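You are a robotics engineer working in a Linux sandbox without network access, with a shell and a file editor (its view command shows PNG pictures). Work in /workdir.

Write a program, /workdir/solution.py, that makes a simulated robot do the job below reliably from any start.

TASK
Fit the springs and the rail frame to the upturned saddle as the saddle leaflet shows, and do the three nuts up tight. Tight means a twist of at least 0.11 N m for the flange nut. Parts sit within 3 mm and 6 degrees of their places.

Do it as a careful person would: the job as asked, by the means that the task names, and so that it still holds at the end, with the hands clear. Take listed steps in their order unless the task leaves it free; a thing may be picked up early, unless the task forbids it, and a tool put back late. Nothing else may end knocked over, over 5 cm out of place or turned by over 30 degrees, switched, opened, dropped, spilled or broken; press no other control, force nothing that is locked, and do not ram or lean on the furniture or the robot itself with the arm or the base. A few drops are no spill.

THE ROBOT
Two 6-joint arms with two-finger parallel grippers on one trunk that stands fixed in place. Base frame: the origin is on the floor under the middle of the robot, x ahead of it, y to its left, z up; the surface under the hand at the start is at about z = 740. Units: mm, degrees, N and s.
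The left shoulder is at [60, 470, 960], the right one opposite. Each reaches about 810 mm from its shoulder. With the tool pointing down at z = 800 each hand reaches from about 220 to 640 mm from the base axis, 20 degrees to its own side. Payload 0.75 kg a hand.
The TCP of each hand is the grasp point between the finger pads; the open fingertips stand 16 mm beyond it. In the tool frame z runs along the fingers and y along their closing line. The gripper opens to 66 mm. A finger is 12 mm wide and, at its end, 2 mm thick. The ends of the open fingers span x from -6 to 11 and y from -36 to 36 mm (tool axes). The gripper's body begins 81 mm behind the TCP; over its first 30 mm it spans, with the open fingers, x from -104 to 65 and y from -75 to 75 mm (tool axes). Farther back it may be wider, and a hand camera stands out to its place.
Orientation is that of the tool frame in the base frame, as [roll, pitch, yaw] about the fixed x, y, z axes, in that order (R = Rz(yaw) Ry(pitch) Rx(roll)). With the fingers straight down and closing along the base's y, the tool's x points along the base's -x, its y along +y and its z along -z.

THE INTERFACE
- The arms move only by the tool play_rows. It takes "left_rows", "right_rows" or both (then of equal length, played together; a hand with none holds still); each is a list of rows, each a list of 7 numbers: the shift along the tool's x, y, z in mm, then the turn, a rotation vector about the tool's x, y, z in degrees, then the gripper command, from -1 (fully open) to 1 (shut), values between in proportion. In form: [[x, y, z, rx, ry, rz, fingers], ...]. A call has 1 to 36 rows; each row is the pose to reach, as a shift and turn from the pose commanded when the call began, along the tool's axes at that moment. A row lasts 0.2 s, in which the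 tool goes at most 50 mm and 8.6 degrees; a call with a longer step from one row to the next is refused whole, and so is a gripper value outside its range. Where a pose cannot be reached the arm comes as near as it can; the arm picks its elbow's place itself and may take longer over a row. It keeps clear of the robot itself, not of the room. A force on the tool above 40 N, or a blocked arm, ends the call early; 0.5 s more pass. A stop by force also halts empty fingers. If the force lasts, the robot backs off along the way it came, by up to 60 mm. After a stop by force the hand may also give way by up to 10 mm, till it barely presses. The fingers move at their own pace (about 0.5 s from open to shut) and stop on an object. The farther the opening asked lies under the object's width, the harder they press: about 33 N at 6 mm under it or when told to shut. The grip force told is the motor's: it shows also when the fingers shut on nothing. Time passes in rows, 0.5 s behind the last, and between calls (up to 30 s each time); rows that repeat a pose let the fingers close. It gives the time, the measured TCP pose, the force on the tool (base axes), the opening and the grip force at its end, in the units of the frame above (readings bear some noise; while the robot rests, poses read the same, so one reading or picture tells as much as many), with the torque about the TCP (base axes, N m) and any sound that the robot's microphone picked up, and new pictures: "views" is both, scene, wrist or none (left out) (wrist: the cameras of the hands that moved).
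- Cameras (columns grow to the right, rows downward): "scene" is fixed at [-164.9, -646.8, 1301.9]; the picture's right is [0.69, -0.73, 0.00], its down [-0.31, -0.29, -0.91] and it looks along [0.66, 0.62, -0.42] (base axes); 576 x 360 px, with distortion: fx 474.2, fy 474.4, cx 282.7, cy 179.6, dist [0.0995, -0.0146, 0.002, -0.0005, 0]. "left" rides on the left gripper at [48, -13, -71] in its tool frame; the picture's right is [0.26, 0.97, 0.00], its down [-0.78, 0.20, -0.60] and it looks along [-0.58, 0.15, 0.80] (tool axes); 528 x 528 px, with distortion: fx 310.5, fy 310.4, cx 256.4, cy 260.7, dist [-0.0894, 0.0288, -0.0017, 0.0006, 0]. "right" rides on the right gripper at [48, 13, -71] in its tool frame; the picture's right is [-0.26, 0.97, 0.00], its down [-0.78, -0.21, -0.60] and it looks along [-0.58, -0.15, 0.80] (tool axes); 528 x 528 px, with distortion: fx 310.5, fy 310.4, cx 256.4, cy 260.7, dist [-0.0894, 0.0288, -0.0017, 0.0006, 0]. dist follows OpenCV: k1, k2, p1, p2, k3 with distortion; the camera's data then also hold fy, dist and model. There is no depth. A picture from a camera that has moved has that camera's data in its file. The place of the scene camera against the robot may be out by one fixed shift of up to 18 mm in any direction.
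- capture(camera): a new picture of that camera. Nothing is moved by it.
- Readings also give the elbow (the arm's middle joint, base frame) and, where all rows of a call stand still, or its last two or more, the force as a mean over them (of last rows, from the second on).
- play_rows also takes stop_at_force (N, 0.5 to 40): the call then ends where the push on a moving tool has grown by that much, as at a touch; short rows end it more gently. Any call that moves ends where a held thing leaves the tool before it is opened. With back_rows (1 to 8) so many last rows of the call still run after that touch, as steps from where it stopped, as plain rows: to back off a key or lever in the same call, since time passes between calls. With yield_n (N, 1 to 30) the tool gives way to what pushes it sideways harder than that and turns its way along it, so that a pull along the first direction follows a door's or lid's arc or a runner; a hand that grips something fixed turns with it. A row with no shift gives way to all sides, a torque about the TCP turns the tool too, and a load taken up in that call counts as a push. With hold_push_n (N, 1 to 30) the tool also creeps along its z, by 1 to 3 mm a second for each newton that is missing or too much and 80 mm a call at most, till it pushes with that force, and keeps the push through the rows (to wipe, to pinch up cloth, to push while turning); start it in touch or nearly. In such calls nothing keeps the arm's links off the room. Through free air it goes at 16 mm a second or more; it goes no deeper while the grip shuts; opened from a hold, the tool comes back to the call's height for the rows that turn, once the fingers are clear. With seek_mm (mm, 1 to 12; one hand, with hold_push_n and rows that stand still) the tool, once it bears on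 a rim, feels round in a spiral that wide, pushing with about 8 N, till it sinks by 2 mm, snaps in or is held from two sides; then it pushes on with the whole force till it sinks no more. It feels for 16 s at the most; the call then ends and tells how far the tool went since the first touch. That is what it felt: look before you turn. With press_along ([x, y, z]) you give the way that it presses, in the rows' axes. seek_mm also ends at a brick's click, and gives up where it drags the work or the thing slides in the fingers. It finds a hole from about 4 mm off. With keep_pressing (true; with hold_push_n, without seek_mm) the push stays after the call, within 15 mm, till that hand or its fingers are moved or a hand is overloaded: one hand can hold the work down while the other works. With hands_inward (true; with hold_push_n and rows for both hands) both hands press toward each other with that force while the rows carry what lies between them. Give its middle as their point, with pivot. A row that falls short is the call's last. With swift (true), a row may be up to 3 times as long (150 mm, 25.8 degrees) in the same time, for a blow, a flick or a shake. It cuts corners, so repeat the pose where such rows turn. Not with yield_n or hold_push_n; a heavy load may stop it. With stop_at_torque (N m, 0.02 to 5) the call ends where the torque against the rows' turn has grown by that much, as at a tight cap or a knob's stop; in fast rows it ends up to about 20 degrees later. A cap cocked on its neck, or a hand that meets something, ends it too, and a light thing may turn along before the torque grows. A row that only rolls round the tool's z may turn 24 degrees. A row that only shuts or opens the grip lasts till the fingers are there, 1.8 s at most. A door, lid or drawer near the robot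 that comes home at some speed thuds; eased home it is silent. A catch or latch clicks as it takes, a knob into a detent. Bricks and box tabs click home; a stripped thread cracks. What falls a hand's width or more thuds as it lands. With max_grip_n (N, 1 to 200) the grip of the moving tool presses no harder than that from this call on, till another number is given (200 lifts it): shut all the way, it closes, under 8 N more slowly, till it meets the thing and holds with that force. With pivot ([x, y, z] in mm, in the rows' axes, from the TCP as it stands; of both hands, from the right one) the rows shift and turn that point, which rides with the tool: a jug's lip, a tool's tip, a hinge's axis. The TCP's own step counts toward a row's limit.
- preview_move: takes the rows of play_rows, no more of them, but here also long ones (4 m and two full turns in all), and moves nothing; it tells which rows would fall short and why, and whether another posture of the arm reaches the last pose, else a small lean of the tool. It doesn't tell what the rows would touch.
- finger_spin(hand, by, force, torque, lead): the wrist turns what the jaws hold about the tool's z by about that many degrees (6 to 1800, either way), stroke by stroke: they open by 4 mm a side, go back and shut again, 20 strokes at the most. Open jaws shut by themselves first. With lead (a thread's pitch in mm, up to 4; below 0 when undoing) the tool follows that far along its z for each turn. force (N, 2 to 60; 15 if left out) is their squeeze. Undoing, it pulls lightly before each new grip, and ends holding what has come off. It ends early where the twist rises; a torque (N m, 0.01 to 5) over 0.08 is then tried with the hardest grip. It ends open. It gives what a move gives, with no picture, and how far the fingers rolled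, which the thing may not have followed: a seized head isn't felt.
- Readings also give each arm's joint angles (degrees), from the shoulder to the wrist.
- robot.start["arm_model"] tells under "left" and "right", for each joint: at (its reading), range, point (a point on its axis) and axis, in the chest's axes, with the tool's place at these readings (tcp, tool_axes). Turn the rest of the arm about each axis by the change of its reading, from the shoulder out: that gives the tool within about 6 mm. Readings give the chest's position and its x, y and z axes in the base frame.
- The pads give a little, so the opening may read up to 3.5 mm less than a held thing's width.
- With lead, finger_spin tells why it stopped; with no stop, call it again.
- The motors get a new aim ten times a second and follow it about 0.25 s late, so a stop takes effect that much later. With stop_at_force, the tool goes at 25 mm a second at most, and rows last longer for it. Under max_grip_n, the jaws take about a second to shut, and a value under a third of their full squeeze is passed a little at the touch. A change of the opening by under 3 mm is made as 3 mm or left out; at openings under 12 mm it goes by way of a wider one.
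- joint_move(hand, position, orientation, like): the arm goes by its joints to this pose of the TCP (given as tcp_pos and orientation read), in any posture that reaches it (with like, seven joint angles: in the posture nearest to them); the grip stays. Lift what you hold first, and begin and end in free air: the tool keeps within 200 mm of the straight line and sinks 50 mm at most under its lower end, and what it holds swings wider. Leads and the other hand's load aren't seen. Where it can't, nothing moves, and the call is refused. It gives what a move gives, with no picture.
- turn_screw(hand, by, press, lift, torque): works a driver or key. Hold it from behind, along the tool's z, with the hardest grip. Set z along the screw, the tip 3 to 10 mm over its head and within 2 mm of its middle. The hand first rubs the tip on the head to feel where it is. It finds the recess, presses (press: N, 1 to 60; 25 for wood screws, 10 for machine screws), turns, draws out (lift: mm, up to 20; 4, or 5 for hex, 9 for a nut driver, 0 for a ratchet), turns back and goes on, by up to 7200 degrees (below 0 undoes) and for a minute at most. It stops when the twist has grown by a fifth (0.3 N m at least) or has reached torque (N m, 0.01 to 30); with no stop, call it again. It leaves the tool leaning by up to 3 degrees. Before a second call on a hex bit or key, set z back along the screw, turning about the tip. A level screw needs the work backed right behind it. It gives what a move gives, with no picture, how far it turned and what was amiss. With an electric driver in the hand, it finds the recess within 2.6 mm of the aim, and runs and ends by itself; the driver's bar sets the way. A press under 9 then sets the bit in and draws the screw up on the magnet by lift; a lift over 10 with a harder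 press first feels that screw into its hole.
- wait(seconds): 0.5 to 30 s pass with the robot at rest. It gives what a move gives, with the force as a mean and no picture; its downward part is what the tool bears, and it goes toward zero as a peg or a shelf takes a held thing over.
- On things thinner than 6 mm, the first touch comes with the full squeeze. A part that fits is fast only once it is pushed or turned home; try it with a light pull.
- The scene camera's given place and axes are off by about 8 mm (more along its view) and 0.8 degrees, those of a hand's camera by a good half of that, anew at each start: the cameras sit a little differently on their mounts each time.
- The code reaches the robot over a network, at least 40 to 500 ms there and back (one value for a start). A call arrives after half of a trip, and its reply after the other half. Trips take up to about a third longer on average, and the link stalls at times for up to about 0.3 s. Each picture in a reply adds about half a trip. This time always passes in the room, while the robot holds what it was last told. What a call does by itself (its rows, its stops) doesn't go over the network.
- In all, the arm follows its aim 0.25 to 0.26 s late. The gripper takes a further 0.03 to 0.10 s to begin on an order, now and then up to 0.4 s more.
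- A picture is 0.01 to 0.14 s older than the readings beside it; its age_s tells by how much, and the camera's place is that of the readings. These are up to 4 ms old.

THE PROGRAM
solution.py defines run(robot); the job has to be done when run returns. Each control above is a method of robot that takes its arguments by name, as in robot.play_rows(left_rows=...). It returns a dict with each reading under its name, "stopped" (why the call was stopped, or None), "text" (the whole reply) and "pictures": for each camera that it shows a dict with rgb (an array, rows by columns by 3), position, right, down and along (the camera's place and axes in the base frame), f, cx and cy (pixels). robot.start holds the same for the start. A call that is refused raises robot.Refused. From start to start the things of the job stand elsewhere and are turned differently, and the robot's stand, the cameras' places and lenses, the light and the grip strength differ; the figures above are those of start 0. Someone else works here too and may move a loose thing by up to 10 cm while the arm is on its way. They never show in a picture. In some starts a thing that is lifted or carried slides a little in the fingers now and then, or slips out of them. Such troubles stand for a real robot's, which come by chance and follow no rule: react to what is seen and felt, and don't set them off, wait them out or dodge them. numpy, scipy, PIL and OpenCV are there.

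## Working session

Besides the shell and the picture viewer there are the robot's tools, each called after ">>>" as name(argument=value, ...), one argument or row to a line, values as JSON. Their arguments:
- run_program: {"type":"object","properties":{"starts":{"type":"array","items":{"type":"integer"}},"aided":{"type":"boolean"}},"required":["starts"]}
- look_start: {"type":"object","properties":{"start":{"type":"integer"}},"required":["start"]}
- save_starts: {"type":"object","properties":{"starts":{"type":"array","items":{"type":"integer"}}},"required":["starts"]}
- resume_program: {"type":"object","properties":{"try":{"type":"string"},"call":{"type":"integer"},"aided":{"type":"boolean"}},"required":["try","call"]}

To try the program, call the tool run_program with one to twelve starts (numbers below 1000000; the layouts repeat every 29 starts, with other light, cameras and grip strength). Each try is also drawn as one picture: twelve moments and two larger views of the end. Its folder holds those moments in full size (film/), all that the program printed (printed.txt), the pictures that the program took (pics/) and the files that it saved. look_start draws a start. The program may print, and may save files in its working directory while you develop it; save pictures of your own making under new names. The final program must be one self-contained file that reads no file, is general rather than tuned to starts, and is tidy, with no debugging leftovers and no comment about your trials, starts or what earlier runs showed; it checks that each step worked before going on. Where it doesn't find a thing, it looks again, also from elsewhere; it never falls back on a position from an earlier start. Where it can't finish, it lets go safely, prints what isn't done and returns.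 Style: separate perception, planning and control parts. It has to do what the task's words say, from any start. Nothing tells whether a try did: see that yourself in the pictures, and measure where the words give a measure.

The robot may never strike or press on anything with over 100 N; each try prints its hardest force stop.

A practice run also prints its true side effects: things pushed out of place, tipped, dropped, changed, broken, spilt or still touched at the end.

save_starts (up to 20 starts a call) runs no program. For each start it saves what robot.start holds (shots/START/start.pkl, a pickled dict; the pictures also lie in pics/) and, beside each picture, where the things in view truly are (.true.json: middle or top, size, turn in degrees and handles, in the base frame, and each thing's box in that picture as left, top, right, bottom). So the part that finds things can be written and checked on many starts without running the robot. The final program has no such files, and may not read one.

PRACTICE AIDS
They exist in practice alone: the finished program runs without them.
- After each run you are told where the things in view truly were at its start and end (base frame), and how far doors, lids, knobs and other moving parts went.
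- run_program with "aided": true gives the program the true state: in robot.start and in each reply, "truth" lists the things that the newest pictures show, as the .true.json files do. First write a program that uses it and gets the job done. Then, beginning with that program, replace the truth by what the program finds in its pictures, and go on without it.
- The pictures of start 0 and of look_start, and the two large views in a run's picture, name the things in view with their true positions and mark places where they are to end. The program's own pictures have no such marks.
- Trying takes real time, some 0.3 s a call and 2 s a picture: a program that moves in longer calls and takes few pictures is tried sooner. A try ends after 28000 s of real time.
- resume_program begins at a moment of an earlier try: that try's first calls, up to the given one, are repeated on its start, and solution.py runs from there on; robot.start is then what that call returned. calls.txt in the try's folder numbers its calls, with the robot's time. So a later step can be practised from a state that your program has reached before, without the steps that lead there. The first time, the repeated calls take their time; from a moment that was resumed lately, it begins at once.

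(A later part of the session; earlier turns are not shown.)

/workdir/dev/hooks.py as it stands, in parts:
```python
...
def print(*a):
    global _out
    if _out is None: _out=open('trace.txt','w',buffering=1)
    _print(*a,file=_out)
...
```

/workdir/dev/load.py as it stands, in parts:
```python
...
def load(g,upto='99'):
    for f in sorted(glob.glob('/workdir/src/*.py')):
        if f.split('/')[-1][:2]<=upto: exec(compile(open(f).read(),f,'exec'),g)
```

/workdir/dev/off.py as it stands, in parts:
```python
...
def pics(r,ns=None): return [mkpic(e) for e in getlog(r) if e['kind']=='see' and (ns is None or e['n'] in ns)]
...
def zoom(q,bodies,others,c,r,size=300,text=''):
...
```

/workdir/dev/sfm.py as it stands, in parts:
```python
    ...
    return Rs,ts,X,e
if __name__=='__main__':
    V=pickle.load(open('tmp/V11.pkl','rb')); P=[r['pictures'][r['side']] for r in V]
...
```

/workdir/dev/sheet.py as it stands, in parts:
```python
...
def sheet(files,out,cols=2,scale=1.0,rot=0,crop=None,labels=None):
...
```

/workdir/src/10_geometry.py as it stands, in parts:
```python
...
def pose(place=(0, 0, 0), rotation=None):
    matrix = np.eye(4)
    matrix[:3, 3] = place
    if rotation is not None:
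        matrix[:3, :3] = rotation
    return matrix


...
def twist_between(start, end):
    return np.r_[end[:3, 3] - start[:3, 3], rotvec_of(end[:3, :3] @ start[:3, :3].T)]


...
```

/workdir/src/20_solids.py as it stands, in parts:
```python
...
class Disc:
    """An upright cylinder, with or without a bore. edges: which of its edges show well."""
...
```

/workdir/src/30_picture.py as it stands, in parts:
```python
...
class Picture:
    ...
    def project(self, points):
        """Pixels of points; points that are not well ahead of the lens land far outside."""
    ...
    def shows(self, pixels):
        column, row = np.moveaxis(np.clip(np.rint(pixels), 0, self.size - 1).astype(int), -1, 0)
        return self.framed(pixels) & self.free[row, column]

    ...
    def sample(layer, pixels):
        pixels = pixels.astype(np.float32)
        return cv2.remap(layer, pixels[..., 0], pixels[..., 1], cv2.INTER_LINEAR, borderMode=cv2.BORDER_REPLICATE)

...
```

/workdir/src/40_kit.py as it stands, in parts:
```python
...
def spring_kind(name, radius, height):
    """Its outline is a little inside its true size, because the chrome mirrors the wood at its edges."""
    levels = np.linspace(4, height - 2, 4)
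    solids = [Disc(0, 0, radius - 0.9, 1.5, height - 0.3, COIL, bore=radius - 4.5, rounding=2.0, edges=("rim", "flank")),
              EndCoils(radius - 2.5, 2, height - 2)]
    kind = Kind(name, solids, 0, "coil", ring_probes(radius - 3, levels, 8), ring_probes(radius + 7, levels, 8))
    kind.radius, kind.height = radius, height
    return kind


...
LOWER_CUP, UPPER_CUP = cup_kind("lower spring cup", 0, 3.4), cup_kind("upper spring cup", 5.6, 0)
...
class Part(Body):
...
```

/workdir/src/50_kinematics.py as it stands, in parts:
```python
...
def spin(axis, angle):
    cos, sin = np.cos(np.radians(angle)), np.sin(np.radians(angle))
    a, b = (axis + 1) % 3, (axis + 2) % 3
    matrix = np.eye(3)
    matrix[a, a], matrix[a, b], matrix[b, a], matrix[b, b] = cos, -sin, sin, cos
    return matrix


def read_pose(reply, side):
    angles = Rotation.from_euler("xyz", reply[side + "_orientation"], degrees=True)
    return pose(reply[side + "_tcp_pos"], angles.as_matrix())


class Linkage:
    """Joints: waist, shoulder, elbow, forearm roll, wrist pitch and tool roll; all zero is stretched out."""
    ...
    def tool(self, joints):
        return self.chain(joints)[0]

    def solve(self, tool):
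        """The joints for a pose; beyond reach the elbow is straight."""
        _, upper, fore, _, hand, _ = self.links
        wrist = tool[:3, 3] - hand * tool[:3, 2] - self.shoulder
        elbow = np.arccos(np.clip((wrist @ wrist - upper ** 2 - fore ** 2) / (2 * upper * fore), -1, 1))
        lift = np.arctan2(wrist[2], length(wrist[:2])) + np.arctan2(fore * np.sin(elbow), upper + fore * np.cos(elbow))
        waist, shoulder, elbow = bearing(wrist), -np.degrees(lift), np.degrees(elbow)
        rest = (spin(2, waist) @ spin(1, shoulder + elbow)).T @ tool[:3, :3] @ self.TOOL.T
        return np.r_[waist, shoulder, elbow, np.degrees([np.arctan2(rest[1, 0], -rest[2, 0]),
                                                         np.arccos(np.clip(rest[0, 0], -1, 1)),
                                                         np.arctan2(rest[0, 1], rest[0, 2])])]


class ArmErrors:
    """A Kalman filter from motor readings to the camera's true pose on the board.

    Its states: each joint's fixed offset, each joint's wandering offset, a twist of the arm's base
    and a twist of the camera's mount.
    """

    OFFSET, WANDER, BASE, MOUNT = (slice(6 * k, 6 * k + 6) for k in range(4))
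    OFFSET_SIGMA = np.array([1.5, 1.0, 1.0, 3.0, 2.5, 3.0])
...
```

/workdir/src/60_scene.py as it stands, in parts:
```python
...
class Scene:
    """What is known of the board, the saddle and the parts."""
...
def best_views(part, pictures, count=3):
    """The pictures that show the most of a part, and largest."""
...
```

```bash
cd /workdir && cat dev/hooks.py dev/off.py dev/draw.py dev/load.py dev/t_detect.py dev/sheet.py; ls runs runs/007_start0 shots/0 shots/0/pics; cat shots/0/pics/000_scene.true.json | head -c 3500
```

```text
# dev-only logging
import pickle, os, time, sys, cv2, numpy as np
from draw import overlay
np.set_printoptions(precision=2,suppress=True,linewidth=220)
LOG=[]; T0=time.time(); _out=None
_print=print
def print(*a):
    global _out
    if _out is None: _out=open('trace.txt','w',buffering=1)
    _print(*a,file=_out)
def f(v,n=1): return '['+' '.join(f'{x:.{n}f}' for x in np.ravel(v))+']'
def install(g,verbose=True):
    Arm=g['Arm']; os.makedirs('ov',exist_ok=True); st=dict(n=0)
    rd=Arm._read
    def _read(s,r):
        rd(s,r); st['t']=r.get('time',0)
    Arm._read=_read
    pl=Arm._play
    def _play(s,aims,grips,**o):
        ok=pl(s,aims,grips,**o); r=s.reply; k=s.side
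        LOG.append(dict(kind='play',side=k,aims=np.array(aims),joints=s.joints,F=r[k+'_force'],T=r[k+'_torque'],t=r['time'],ok=ok,opt=o,sag=s.sag.copy(),held=s.held is not None))
        if not ok or set(o)-{'views'}: print('   TEXT',o,r['stopped'],'|',r['text'].split('time:')[0][:400].replace('\n',' '))
        snd=[l for l in r['text'].split('\n') if 'sound' in l.lower() or 'heard' in l.lower()]
        if snd: print('   SOUND',snd)
        return ok
    Arm._play=_play
    fo=Arm.follow
    def follow(s,path,**o):
        ok=fo(s,path,**o); r=s.reply; k=s.side
        e=g['twist_between'](s.tool_for(path[-1]),s.tool)
        if verbose: print(f"  {k[0]} t={r['time']:.0f} tip {f(s.tip)} err {f(e)} q {f(s.joints,0)} sag {f(s.sag,2)} F {f(r[k+'_force'],0)} op {s.opening} gf {r[k+'_grasp_force']}")
        return ok
    Arm.follow=follow
    lc=g['Scene'].locate_camera
    def locate(s,*a,**k):
        st['fit']=lc(s,*a,**k); return st['fit']
    g['Scene'].locate_camera=locate
    se=Arm.see
    def see(s):
        q=se(s); ft=st['fit']; q.rgb=s.reply['pictures'][s.side]['rgb']; q.n=st['n']; st['n']+=1; q.side=s.side
        d=g['twist_between'](ft.start@g['inverse'](s.mount),ft.pose@g['inverse'](s.mount))
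        print(f"  see#{q.n} {s.side} share {ft.share:.2f} n {ft.count} d {f(d)} |u| {np.linalg.norm(ft.steps):.1f} sd {f(np.sqrt(np.diag(ft.covariance))[:3],2)} wood {q.wood:.2f}")
        held=s._held_before(q.pose)
        cv2.imwrite(f'ov/{q.n:03d}.jpg',overlay(g,q.rgb,q,s.scene.bodies()+held,text=f'#{q.n} t={st["t"]:.0f} {ft.share:.2f}')[...,::-1])
        d=dict(s.reply['pictures'][s.side]); d['rgb']=cv2.imencode('.png',d['rgb'])[1]
        LOG.append(dict(kind='see',n=q.n,side=s.side,data=d,pose=q.pose,mount=s.mount,opening=s.opening,joints=s.joints,wood=q.wood,placed=q.placed,
            hold=s.hold,held=s.held.kind.name if s.held else None,saddle=s.scene.saddle.pose,parts=[(p.kind.name,p.pose,p in s.scene.fitted) for p in s.scene.loose+s.scene.fitted],truth=s.reply.get('truth')))
        return q
    Arm.see=see
def dump():
    pickle.dump(LOG,open('log.pkl','wb')); _print('real time %.0f'%(time.time()-T0))
import sys,time,pickle,json,glob; sys.path.insert(0,'/workdir/dev')
import load; load.load(globals(),'99')
from draw import overlay
from sheet import sheet
from hooks import f
np.set_printoptions(precision=2,suppress=True,linewidth=200)
def rundir(r): return sorted(glob.glob(f'/workdir/runs/{r}*'))[-1]
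def getlog(r): return pickle.load(open(rundir(r)+'/log.pkl','rb'))
def mkpic(e):
    d=dict(e['data']); d['rgb']=cv2.imdecode(d['rgb'],1); q=Picture(d); q.rgb=d['rgb']; q.pose=e['pose']; q.wood=e['wood']; q.n=e['n']; q.placed=e['placed']; q.side=e['side']
    q.free=free_of_fingers(q,e['mount'],e['opening']); q.e=e; return q
def pics(r,ns=None): return [mkpic(e) for e in getlog(r) if e['kind']=='see' and (ns is None or e['n'] in ns)]
def truth(k):
    T={}
    for fn in glob.glob(f'/workdir/shots/{k%29}/pics/*.true.json'):
        for t in json.load(open(fn))['things']: T[(t['name'],tuple(t['centre']))]=t
    B=[np.array(c) for n,c in T if n=='saddle board'][0]; B[2]=749
    return [(n,np.array(c)-B,t.get('yaw'),t.get('tilt')) for (n,c),t in T.items()]
KINDS={k.name:k for k in (LOWER_CUP,UPPER_CUP,LARGE_SPRING,NOSE_SPRING,FRAME,BRACE,NUT)}
def zoom(q,bodies,others,c,r,size=300,text=''):
    d=length(q.eye-c); u=q.project(np.array(c,float)); s=size/(2*310*r/d)
    M=np.array([[s,0,size/2-s*u[0]],[0,s,size/2-s*u[1]]]); im=cv2.warpAffine(q.rgb,M,(size,size),flags=cv2.INTER_CUBIC)
    if bodies:
        E=clear_edges(q,bodies,others); off,tr=E.search(4)
        for k in range(len(off)):
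            w=tr[k]/(1+(off[k]/1.5)**2)**2; p=M@np.r_[E.pixels[k],1]
            cv2.circle(im,tuple(np.rint(p*8).astype(int)),10,(0,255,0) if w.max()>.25 else (255,0,255),-1,cv2.LINE_AA,3)
            if tr[k,0]>0.3: cv2.line(im,tuple(np.rint(p*8).astype(int)),tuple(np.rint(M@np.r_[E.pixels[k]+off[k,0]*E.across[k],1]*8).astype(int)),(255,0,0),1,cv2.LINE_AA,3)
    cv2.putText(im,f'{q.n} d{d:.0f} {text}',(3,14),0,.45,(255,255,0),1,cv2.LINE_AA); return im
import cv2, numpy as np
def overlay(g,rgb,q,bodies,others=(),s=1.5,text=''):
    im=cv2.resize(np.where(q.free[...,None],rgb,(rgb*0.8).astype(np.uint8)+np.uint8([0,0,40])),None,fx=s,fy=s,interpolation=cv2.INTER_CUBIC)
    if bodies:
        E=g['clear_edges'](q,bodies,others)
        off,tr=E.search(4); w=(tr/(1+(off/1.5)**2)**2).max(1) if len(off) else []
        for uv,ww in zip(E.pixels,w): cv2.circle(im,tuple(np.rint(((uv+.5)*s-.5)*8).astype(int)),8,(0,255,0) if ww>0.25 else (255,0,255),-1,cv2.LINE_AA,3)
    for k,t in enumerate(text.split('\n')): cv2.putText(im,t,(4,im.shape[0]-8-18*k),0,.55,(255,255,0),1,cv2.LINE_AA)
    return im
import glob,sys
def source(upto='99'):
    return ''.join(open(f).read() for f in sorted(glob.glob('/workdir/src/*.py')) if f.split('/')[-1][:2]<=upto)
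def load(g,upto='99'):
    for f in sorted(glob.glob('/workdir/src/*.py')):
        if f.split('/')[-1][:2]<=upto: exec(compile(open(f).read(),f,'exec'),g)
from off import *
for r in sys.argv[1:]:
    Ps=pics(r); S=Scene(); T=truth(int(r.split('start')[1])); print(r)
    for kind,cnt in ((LOWER_CUP,6),(LARGE_SPRING,4),(NOSE_SPRING,5),(FRAME,2),(BRACE,2),(NUT,5)):
        t0=time.time(); C=S.candidates(kind,Ps,S.LOW,S.HIGH,cnt); print(' ',kind.name,'%.1fs'%(time.time()-t0))
        for tot,sh,sc,p in C:
            c=carry(p.pose,(0,0,kind.height/2)); n,tc,ty,tt=min(T,key=lambda t:length(t[1]-c))
            print(f'     {tot:.2f} share {sh:.2f} score {sc:.2f} {f(c)} tilt {angle_between(p.pose[:3,2],Z_AXIS):.0f} yaw {bearing(p.pose[:3,0]):.0f} | {n} {f(c-tc)} {ty} {tt}')
import sys
from PIL import Image, ImageDraw
def sheet(files,out,cols=2,scale=1.0,rot=0,crop=None,labels=None):
    ims=[Image.open(f).convert('RGB') if isinstance(f,str) else Image.fromarray(f) for f in files]
    if crop: ims=[i.crop(crop) for i in ims]
    if rot: ims=[i.rotate(rot,expand=True) for i in ims]
    ims=[i.resize((int(i.width*scale),int(i.height*scale)),Image.LANCZOS) for i in ims]
    w=max(i.width for i in ims);h=max(i.height for i in ims)
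    W=Image.new('RGB',(w*cols,h*((len(ims)+cols-1)//cols)))
    for k,i in enumerate(ims):
        if labels: ImageDraw.Draw(i).text((3,3),str(labels[k]),fill=(255,255,0))
        W.paste(i,(w*(k%cols),h*(k//cols)))
    W.save(out)
runs:
003_start9
004_start0
005_start0
006_start11
007_start0
007_start16
007_start3
007_start7

runs/007_start0:
calls.txt
film
film.png
log.pkl
ov
pics
printed.txt
solution.py

shots/0:
pics
start.pkl

shots/0/pics:
000_left.json
000_left.png
000_left.true.json
000_right.json
000_right.png
000_right.true.json
000_scene.json
000_scene.png
000_scene.true.json
{"time_s": 0.0, "things": [{"name": "spring cup", "centre": [385.0, 200.0, 761.0], "size": [42.0, 42.0, 9.0], "yaw": -90.0, "tilt": 0, "foot_top_z": [757.0, 766.0], "box": [174, 206, 193, 217]}, {"name": "spring cup", "centre": [385.0, 340.0, 757.0], "size": [42.0, 42.0, 9.0], "yaw": -90.0, "tilt": 180, "foot_top_z": [753.0, 762.0], "box": [142, 189, 159, 197]}, {"name": "large coil spring", "centre": [301.0, 238.0, 770.0], "size": [40.0, 38.0, 60.0], "yaw": 24.0, "tilt": 0, "foot_top_z": [740.0, 800.0], "box": [131, 199, 152, 231]}, {"name": "spring cup", "centre": [460.0, 200.0, 761.0], "size": [42.0, 42.0, 9.0], "yaw": -90.0, "tilt": 0, "foot_top_z": [757.0, 766.0], "box": [200, 196, 218, 205]}, {"name": "spring cup", "centre": [460.0, 340.0, 757.0], "size": [42.0, 42.0, 9.0], "yaw": -90.0, "tilt": 180, "foot_top_z": [753.0, 762.0], "box": [167, 180, 184, 189]}, {"name": "large coil spring", "centre": [596.0, 147.0, 779.0], "size": [40.0, 38.0, 60.0], "yaw": -131.0, "tilt": 0, "foot_top_z": [749.0, 809.0], "box": [256, 170, 265, 195]}, {"name": "small nose spring", "centre": [609.0, -37.0, 769.0], "size": [24.0, 23.0, 40.0], "yaw": -138.0, "tilt": 0, "foot_top_z": [749.0, 789.0], "box":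 [316, 200, 327, 218]}, {"name": "rail frame", "centre": [400.0, -257.0, 764.0], "size": [194.0, 141.0, 54.0], "yaw": 131.0, "tilt": 10, "foot_top_z": [721.0, 807.0], "box": [322, 276, 402, 332]}, {"name": "cross brace", "centre": [550.0, 295.0, 760.0], "size": [142.0, 22.0, 4.0], "yaw": -90.0, "tilt": 0, "foot_top_z": [758.0, 762.0], "box": [196, 170, 232, 188]}, {"name": "flange nut", "centre": [555.0, -167.0, 762.0], "size": [18.0, 18.0, 11.0], "yaw": -90.0, "tilt": 0, "foot_top_z": [757.0, 768.0], "box": [349, 237, 357, 246]}, {"name": "flange nut", "centre": [555.0, -229.0, 762.0], "size": [18.0, 18.0, 11.0], "yaw": -90.0, "tilt": 0, "foot_top_z": [757.0, 768.0], "box": [373, 248, 382, 258]}, {"name": "flange nut", "centre": [555.0, -291.0, 762.0], "size": [18.0, 18.0, 11.0], "yaw": -90.0, "tilt": 0, "foot_top_z": [757.0, 768.0], "box": [400, 261, 410, 271]}, {"name": "saddle top", "centre": [455.0, 15.0, 805.0], "size": [259.0, 200.0, 112.0], "yaw": -90.0, "tilt": 0, "foot_top_z": [749.0, 861.0], "box": [198, 169, 269, 245]}, {"name": "saddle board", "centre": [480.0, 10.0, 764.0], "size": [740.0, 300.0, 47.0], "yaw": -90.0, "tilt": 0, "foot_top_z": [740.0, 787.0], "box": [121, 165, 459, 359]}]}
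```

```bash
cd /workdir && ls runs/007_start0/ov runs/006_start11/pics | head -60; ls tmp; python3 -c "
import sys; sys.path.insert(0,'dev')
from sheet import sheet
sheet(['runs/007_start0/ov/%03d.jpg'%k for k in (0,1,3,6,7,8)],'tmp/a.png',cols=3,scale=0.65)"
```

```text
runs/006_start11/pics:
000_left.json
000_left.png
000_right.json
000_right.png
000_scene.json
000_scene.png
002_left.json
002_left.png
003_left.json
003_left.png
005_left.json
005_left.png
006_left.json
006_left.png
007_left.json
007_left.png
008_left.json
008_left.png
010_left.json
010_left.png
011_left.json
011_left.png
012_left.json
012_left.png
014_left.json
014_left.png
015_left.json
015_left.png
016_left.json
016_left.png
018_left.json
018_left.png
019_left.json
019_left.png
021_left.json
021_left.png
023_left.json
023_left.png
024_left.json
024_left.png
026_left.json
026_left.png
028_left.json
028_left.png
029_left.json
029_left.png
031_left.json
031_left.png
032_left.json
032_left.png
034_left.json
034_left.png
035_left.json
035_left.png
036_left.json
036_left.png
038_left.json
038_left.png
042_left.json
V11.pkl
a.png
b.png
geo0.pkl
geo1.pkl
scenes0.png
scenes1.png
sfm11.pkl
t1.py
t2.py
tab.py
v.py
```

View /workdir/tmp/a.png

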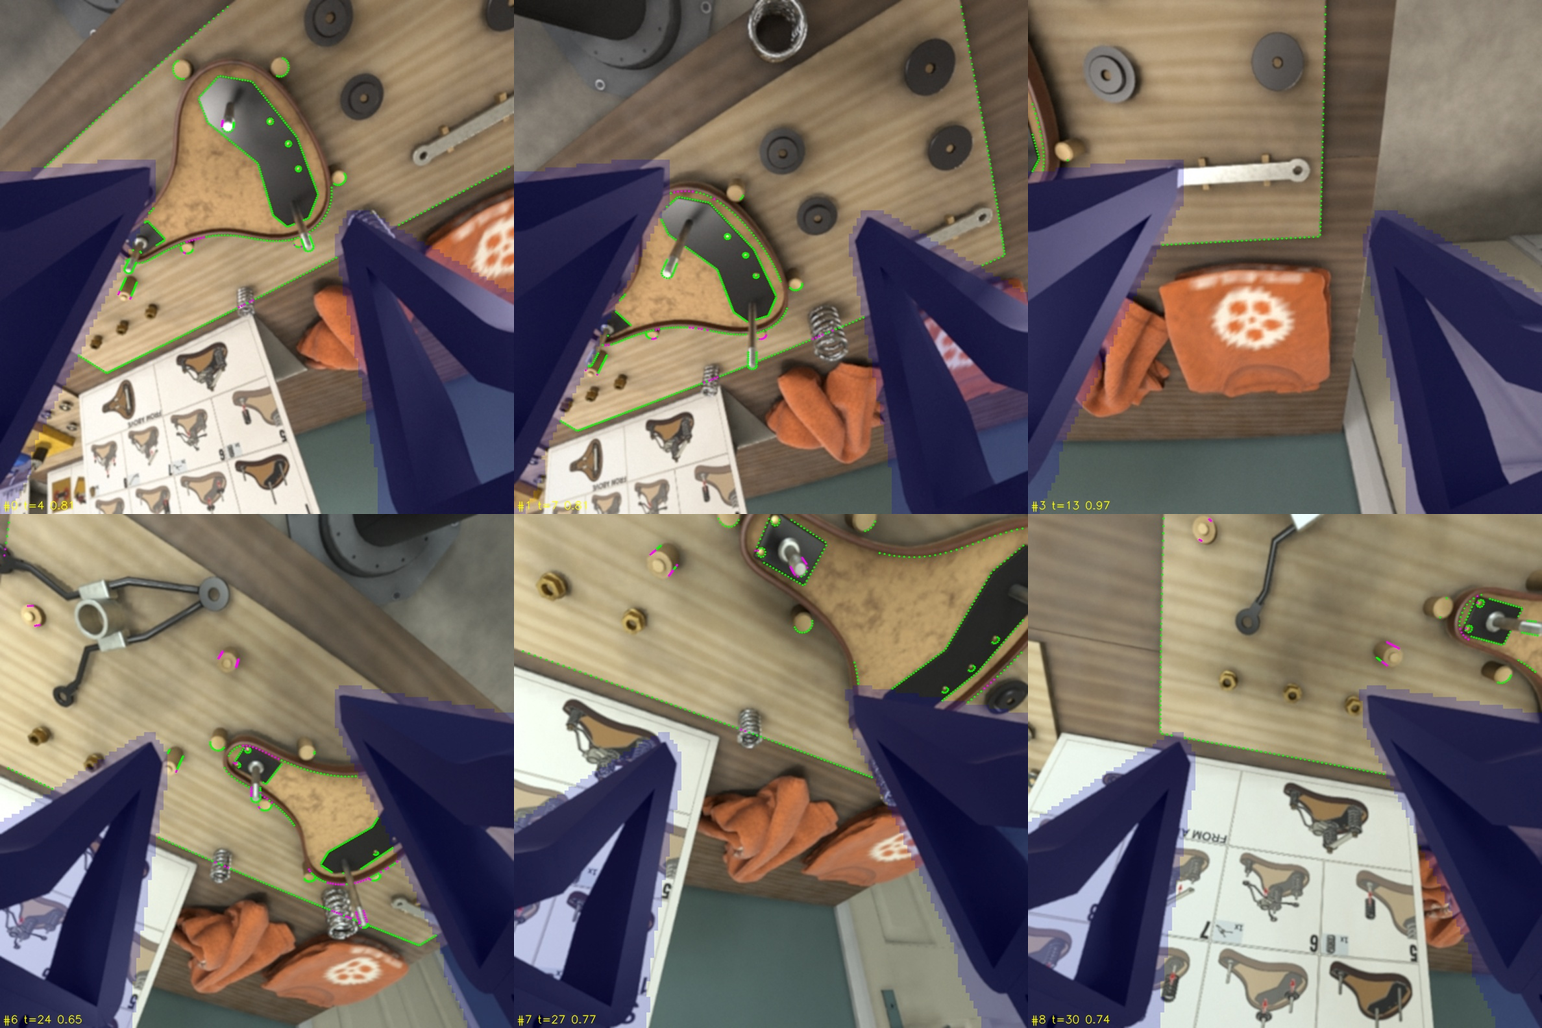

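View /workdir/start0/pics/000_scene.png

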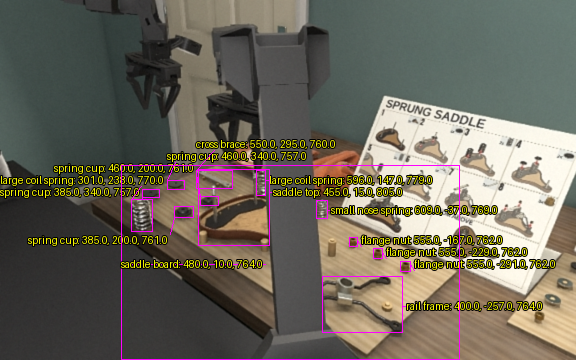

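```bash
cd /workdir && cat > dev/t_ortho.py <<'E'
from off import *
# top-down mosaics at a given height
def ortho(Ps,z,lo=(-300,-700),hi=(520,600),s=0.8):
    xs=np.arange(lo[0],hi[0],1/s); ys=np.arange(lo[1],hi[1],1/s)
    G=np.stack(np.meshgrid(xs[::-1],ys[::-1],indexing='ij'),-1); P=np.dstack([G,np.full(G.shape[:2],z)])
    out=np.zeros(G.shape[:2]+(3,),np.uint8); best=np.zeros(G.shape[:2])
    for q in Ps:
        u=q.project(P); w=q.shows(u)/np.linalg.norm(P-q.eye,axis=-1)
        im=cv2.remap(q.rgb,u[...,0].astype(np.float32),u[...,1].astype(np.float32),cv2.INTER_LINEAR)
        m=w>best; out[m]=im[m]; best[m]=w[m]
    for x in range(-300,520,100):
        r=int((hi[0]-x)*s); cv2.line(out,(0,r),(out.shape[1],r),(0,255,255),1); cv2.putText(out,str(x),(2,r-2),0,.4,(255,255,0))
    for y in range(-700,600,100):
        c=int((hi[1]-y)*s); cv2.line(out,(c,0),(c,out.shape[0]),(0,255,255),1); cv2.putText(out,str(y),(c+2,10),0,.4,(255,255,0))
    return out
if __name__=='__main__':
    sheet([ortho(pics(r),-9) for r in sys.argv[1:]],'/workdir/tmp/a.png',cols=2,scale=0.9)
E
cd dev && python3 t_ortho.py 007_start0 007_start3 007_start7 007_start16
```

```text
(no output)
```

View /workdir/tmp/a.png

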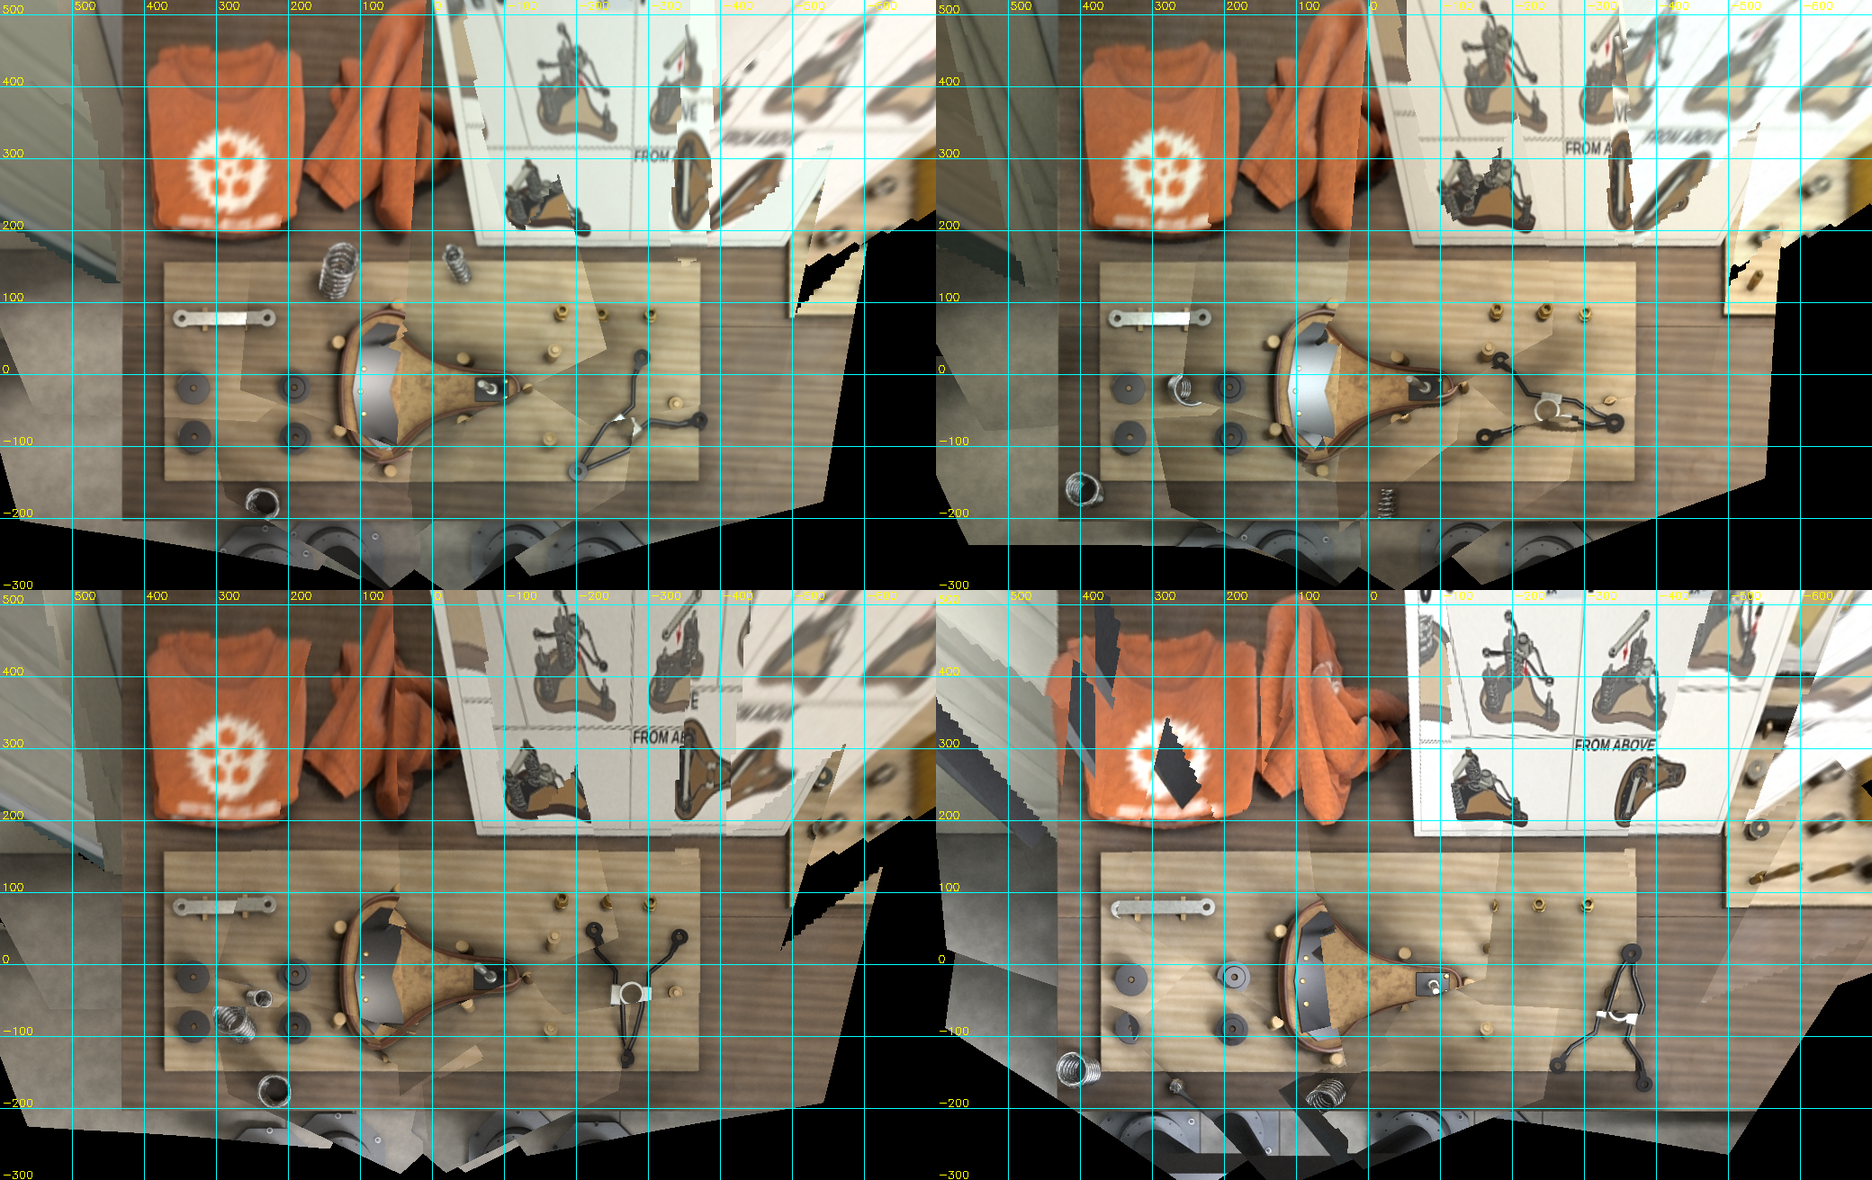

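```bash
cd /workdir/dev && cat > t_leaf.py <<'E'
from off import *
Ps=pics('007_start0')+pics('007_start16')
best=[]
for lean in range(10,60,3):
  for x0 in (176,180,184):
    ss,ys=np.meshgrid(np.arange(10,200,2.),np.arange(-470,-80,2.),indexing='ij')
    P=np.dstack([x0+ss*np.sin(np.radians(lean)),ys,-9+ss*np.cos(np.radians(lean))])
    V=[];M=[]
    for q in Ps:
        u=q.project(P); m=q.shows(u); v=q.sample(q.bright,u)
        if m.sum()>500: V.append((v-v[m].mean())/v[m].std()*m); M.append(m)
    V=np.array(V);M=np.array(M); n=M.sum(0); mean=V.sum(0)/np.maximum(n,1)
    best.append(((((V-mean)**2)*M).sum()/np.maximum(n-1,0).sum(),lean,x0))
print(sorted(best)[:5])
_,lean,x0=min(best)
ss,ys=np.meshgrid(np.arange(400,-20,-1.),np.arange(0,-560,-1.),indexing='ij')
P=np.dstack([x0+ss*np.sin(np.radians(lean)),ys,-9+ss*np.cos(np.radians(lean))])
ims=[Ps[k].sample(Ps[k].rgb,Ps[k].project(P)) for k in (0,7,8,17)]
sheet(ims,'/workdir/tmp/a.png',cols=2,scale=0.7)
E
python3 t_leaf.py
```

```text
[(np.float64(0.09854831752191101), 28, 176), (np.float64(0.1444309227197893), 25, 180), (np.float64(0.14706562776669999), 25, 176), (np.float64(0.17427940224818916), 25, 184), (np.float64(0.1895133775350469), 28, 180)]
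```

View /workdir/tmp/a.png

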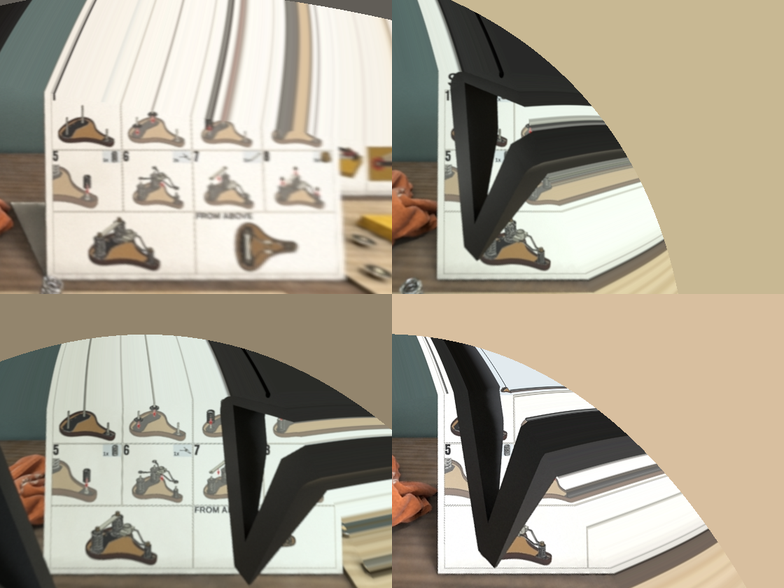

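```bash
cd /workdir && python3 - <<'E'
import re
def sub(fn,a,b,n=1):
    s=open(fn).read(); assert a in s,(fn,a); open(fn,'w').write(s.replace(a,b,n))
sub('src/40_kit.py','Disc(0, 0, radius - 0.9, 1.5, height - 0.3, COIL','Disc(0, 0, radius - 0.4, 1.7, height + 0.2, COIL')
sub('src/50_kinematics.py','''    matrix = np.eye(3)
    matrix[a, a], matrix[a, b], matrix[b, a], matrix[b, b] = cos, -sin, sin, cos
''','''    matrix = np.zeros(np.shape(angle) + (3, 3))
    matrix[..., axis, axis] = 1
    matrix[..., a, a], matrix[..., a, b], matrix[..., b, a], matrix[..., b, b] = cos, -sin, sin, cos
''')
s=open('src/50_kinematics.py').read()
i=s.index('    def solve(self, tool):'); j=s.index('class ArmErrors')
s=s[:i]+'''    def solve(self, tools):
        """The joints for a pose or a stack of poses; beyond reach the elbow is straight."""
        _, upper, fore, _, hand, _ = self.links
        x, y, z = (tools[..., :3, 3] - hand * tools[..., :3, 2] - self.shoulder).T
        elbow = np.arccos(np.clip((x * x + y * y + z * z - upper ** 2 - fore ** 2) / (2 * upper * fore), -1, 1))
        lift = np.arctan2(z, np.hypot(x, y)) + np.arctan2(fore * np.sin(elbow), upper + fore * np.cos(elbow))
        waist, shoulder, elbow = np.degrees([np.arctan2(y, x), -lift, elbow])
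        rest = spin(1, -shoulder - elbow) @ spin(2, -waist) @ tools[..., :3, :3] @ self.TOOL.T
        wrist = np.degrees([np.arctan2(rest[..., 1, 0], -rest[..., 2, 0]), np.arccos(np.clip(rest[..., 0, 0], -1, 1)),
                            np.arctan2(rest[..., 0, 1], rest[..., 0, 2])])
        return np.array([waist, shoulder, elbow, *wrist]).T


'''+s[j:]
open('src/50_kinematics.py','w').write(s)
E
python3 - <<'E'
import sys; sys.path.insert(0,'/workdir/dev')
from off import *
st=pickle.load(open('/workdir/shots/0/start.pkl','rb'))
L=Linkage(st,'left'); print(L.links,L.shoulder,L.low,L.high)
T=read_pose(st,'left'); print(L.solve(T),L.solve(np.array([T,T])), twist_between(L.tool(L.solve(T)),T))
Ps=pics('007_start0'); 
ims=[]
S=Scene()
for c in [(-95,190,12),(-20,190,12),(-95,330,10),(-20,330,10),(70,285,10),(75,-177,12)]:
    p=Part(LOWER_CUP,pose(c))
    for q in best_views(p,Ps,2): ims.append(zoom(q,[],[],np.array(c),35 if c[0]<0 else 80 if c[1]>0 else 25,250))
sheet(ims,'/workdir/tmp/a.png',cols=6)
E
grep -h "sag" runs/007_start*/printed.txt | head -20
```

```text
(0.0, 305.82118958633333, 299.97031519802084, 0.0, 199.82422275590122, 0.0) [ 59.9 469.8 960. ] [-174.98 -182.81   -9.2  -174.97 -105.06 -175.06] [175.02  -8.81 166.8  175.03 125.94 174.94]
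[-40.29 -72.38  79.22   0.07  84.   -40.2 ] [[-40.29 -72.38  79.22   0.07  84.   -40.2 ]
 [-40.29 -72.38  79.22   0.07  84.   -40.2 ]] [ 0.  0.  0. -0. -0.  0.]
  l t=7 tip [-125.9 184.7 202.4] err [-1.5 1.2 -5.3 0.6 0.5 0.0] q [-43 -65 78 -1 81 1] sag [0.07 -0.85 -0.52 -0.07 0.08 0.10] F [2 -3 1] op 66.1 gf 0.0
  l t=10 tip [17.0 167.6 202.5] err [0.7 1.0 -0.2 0.1 0.3 -0.1] q [-33 -43 43 -1 89 1] sag [-0.08 -1.18 0.02 -0.02 -0.45 -0.12] F [2 -2 0] op 66.1 gf 0.0
  l t=13 tip [24.1 324.7 205.7] err [-0.1 0.8 -2.0 -0.0 -0.1 -0.1] q [-16 -53 60 -1 87 0] sag [-0.17 -1.11 -0.48 -0.05 0.05 -0.31] F [6 -1 0] op 66.1 gf 0.0
  l t=16 tip [-153.8 337.7 209.6] err [-0.2 -1.9 2.0 -0.2 -0.7 0.2] q [-24 -86 104 -1 75 -0] sag [0.24 -0.62 -0.58 -0.14 0.40 0.30] F [4 -2 0] op 66.1 gf 0.0
  l t=18 tip [-177.9 369.9 243.8] err [-2.0 0.7 2.5 -0.2 0.0 0.0] q [-20 -97 108 -2 78 -20] sag [0.09 -0.07 -0.57 0.01 -0.08 0.15] F [-4 2 -1] op 66.1 gf 0.1
  r t=24 tip [-120.6 -152.1 194.3] err [-1.3 -1.4 -8.3 -0.6 0.6 -0.0] q [47 -55 65 -0 86 1] sag [0.01 -0.94 -0.88 -0.01 0.50 -0.02] F [2 2 -1] op 66.1 gf 0.0
  r t=27 tip [11.1 -100.1 186.4] err [-1.1 0.2 1.4 -0.3 0.1 0.0] q [41 -37 37 -0 81 -1] sag [-0.14 -1.03 -0.43 0.18 -0.14 -0.16] F [-5 -5 -3] op 66.1 gf 0.1
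  r t=30 tip [33.2 -260.2 201.0] err [1.3 -1.5 -1.4 -0.1 0.2 -0.0] q [26 -42 41 0 96 -0] sag [0.08 -1.41 -0.04 0.17 -0.40 0.02] F [-3 -2 -2] op 66.1 gf 0.1
  r t=33 tip [-136.6 -319.5 204.7] err [0.3 1.1 2.5 0.5 -0.6 -0.1] q [29 -78 96 0 77 -0] sag [0.01 -0.90 -0.10 0.05 -0.06 -0.10] F [-0 0 -1] op 66.1 gf 0.0
  r t=36 tip [-184.4 -390.5 241.4] err [-2.0 -0.5 1.2 0.1 -0.4 0.0] q [20 -97 109 0 79 20] sag [-0.05 -0.18 -0.50 0.06 0.02 -0.12] F [-2 -1 0] op 66.1 gf 0.1
  l t=7 tip [-115.1 193.4 195.8] err [-2.6 2.2 -9.7 1.3 0.6 0.1] q [-59 -46 49 3 95 2] sag [0.16 -1.01 -1.02 -0.04 0.11 0.22] F [-5 8 -5] op 66.0 gf 0.0
  l t=10 tip [9.2 201.0 188.1] err [3.3 0.0 1.3 -0.3 -0.2 0.3] q [-47 -46 49 3 77 0] sag [-0.11 -1.21 -0.45 0.01 0.11 0.24] F [5 -5 3] op 66.0 gf 0.1
  l t=12 tip [30.1 337.7 206.4] err [-1.2 1.5 1.5 0.0 0.0 -0.2] q [-34 -50 53 2 93 1] sag [-0.18 -0.78 -0.88 0.00 0.06 -0.01] F [-3 1 -2] op 66.0 gf 0.0
  l t=16 tip [-138.5 351.8 206.8] err [2.3 -2.5 1.7 -0.4 -0.5 0.0] q [-48 -77 92 2 80 -0] sag [-0.12 -0.92 -0.36 -0.11 0.27 0.12] F [2 -1 0] op 66.0 gf 0.0
  l t=19 tip [-133.6 508.3 242.2] err [-4.1 -0.8 3.1 -0.2 -0.3 -0.2] q [-23 -99 107 3 82 -23] sag [0.33 0.08 -0.62 -0.03 -0.14 0.38] F [-4 1 -4] op 66.0 gf 0.2
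  r t=25 tip [-130.7 -150.0 209.9] err [-2.6 -1.9 -3.4 -0.5 0.5 -0.0] q [38 -83 101 -1 77 2] sag [-0.05 -0.49 -0.68 0.06 0.00 -0.07] F [-3 -2 -3] op 66.0 gf 0.0
  r t=28 tip [41.1 -67.0 210.2] err [0.7 -1.0 -3.1 -0.3 0.4 -0.1] q [33 -47 48 -1 93 1] sag [0.07 -0.98 -0.47 0.12 -0.26 -0.04] F [-4 -4 -2] op 66.0 gf 0.0
  r t=31 tip [24.6 -249.0 212.9] err [0.7 0.5 -0.2 0.4 -0.2 0.2] q [12 -65 77 -1 82 0] sag [0.18 -0.94 -0.54 -0.18 0.06 0.31] F [3 1 1] op 66.0 gf 0.1
  r t=34 tip [-147.0 -304.7 217.0] err [-0.3 0.8 3.9 -0.1 -0.7 -0.0] q [7 -99 115 -1 78 1] sag [-0.17 -0.16 -0.39 -0.03 -0.15 -0.13] F [-1 -0 0] op 66.0 gf 0.2
  r t=36 tip [-124.6 -241.1 237.8] err [0.9 0.0 -3.2 -0.3 0.6 0.2] q [21 -95 107 -1 78 21] sag [-0.14 -0.90 -0.35 0.02 -0.11 0.07] F [2 0 -1] op 66.0 gf 0.0
```

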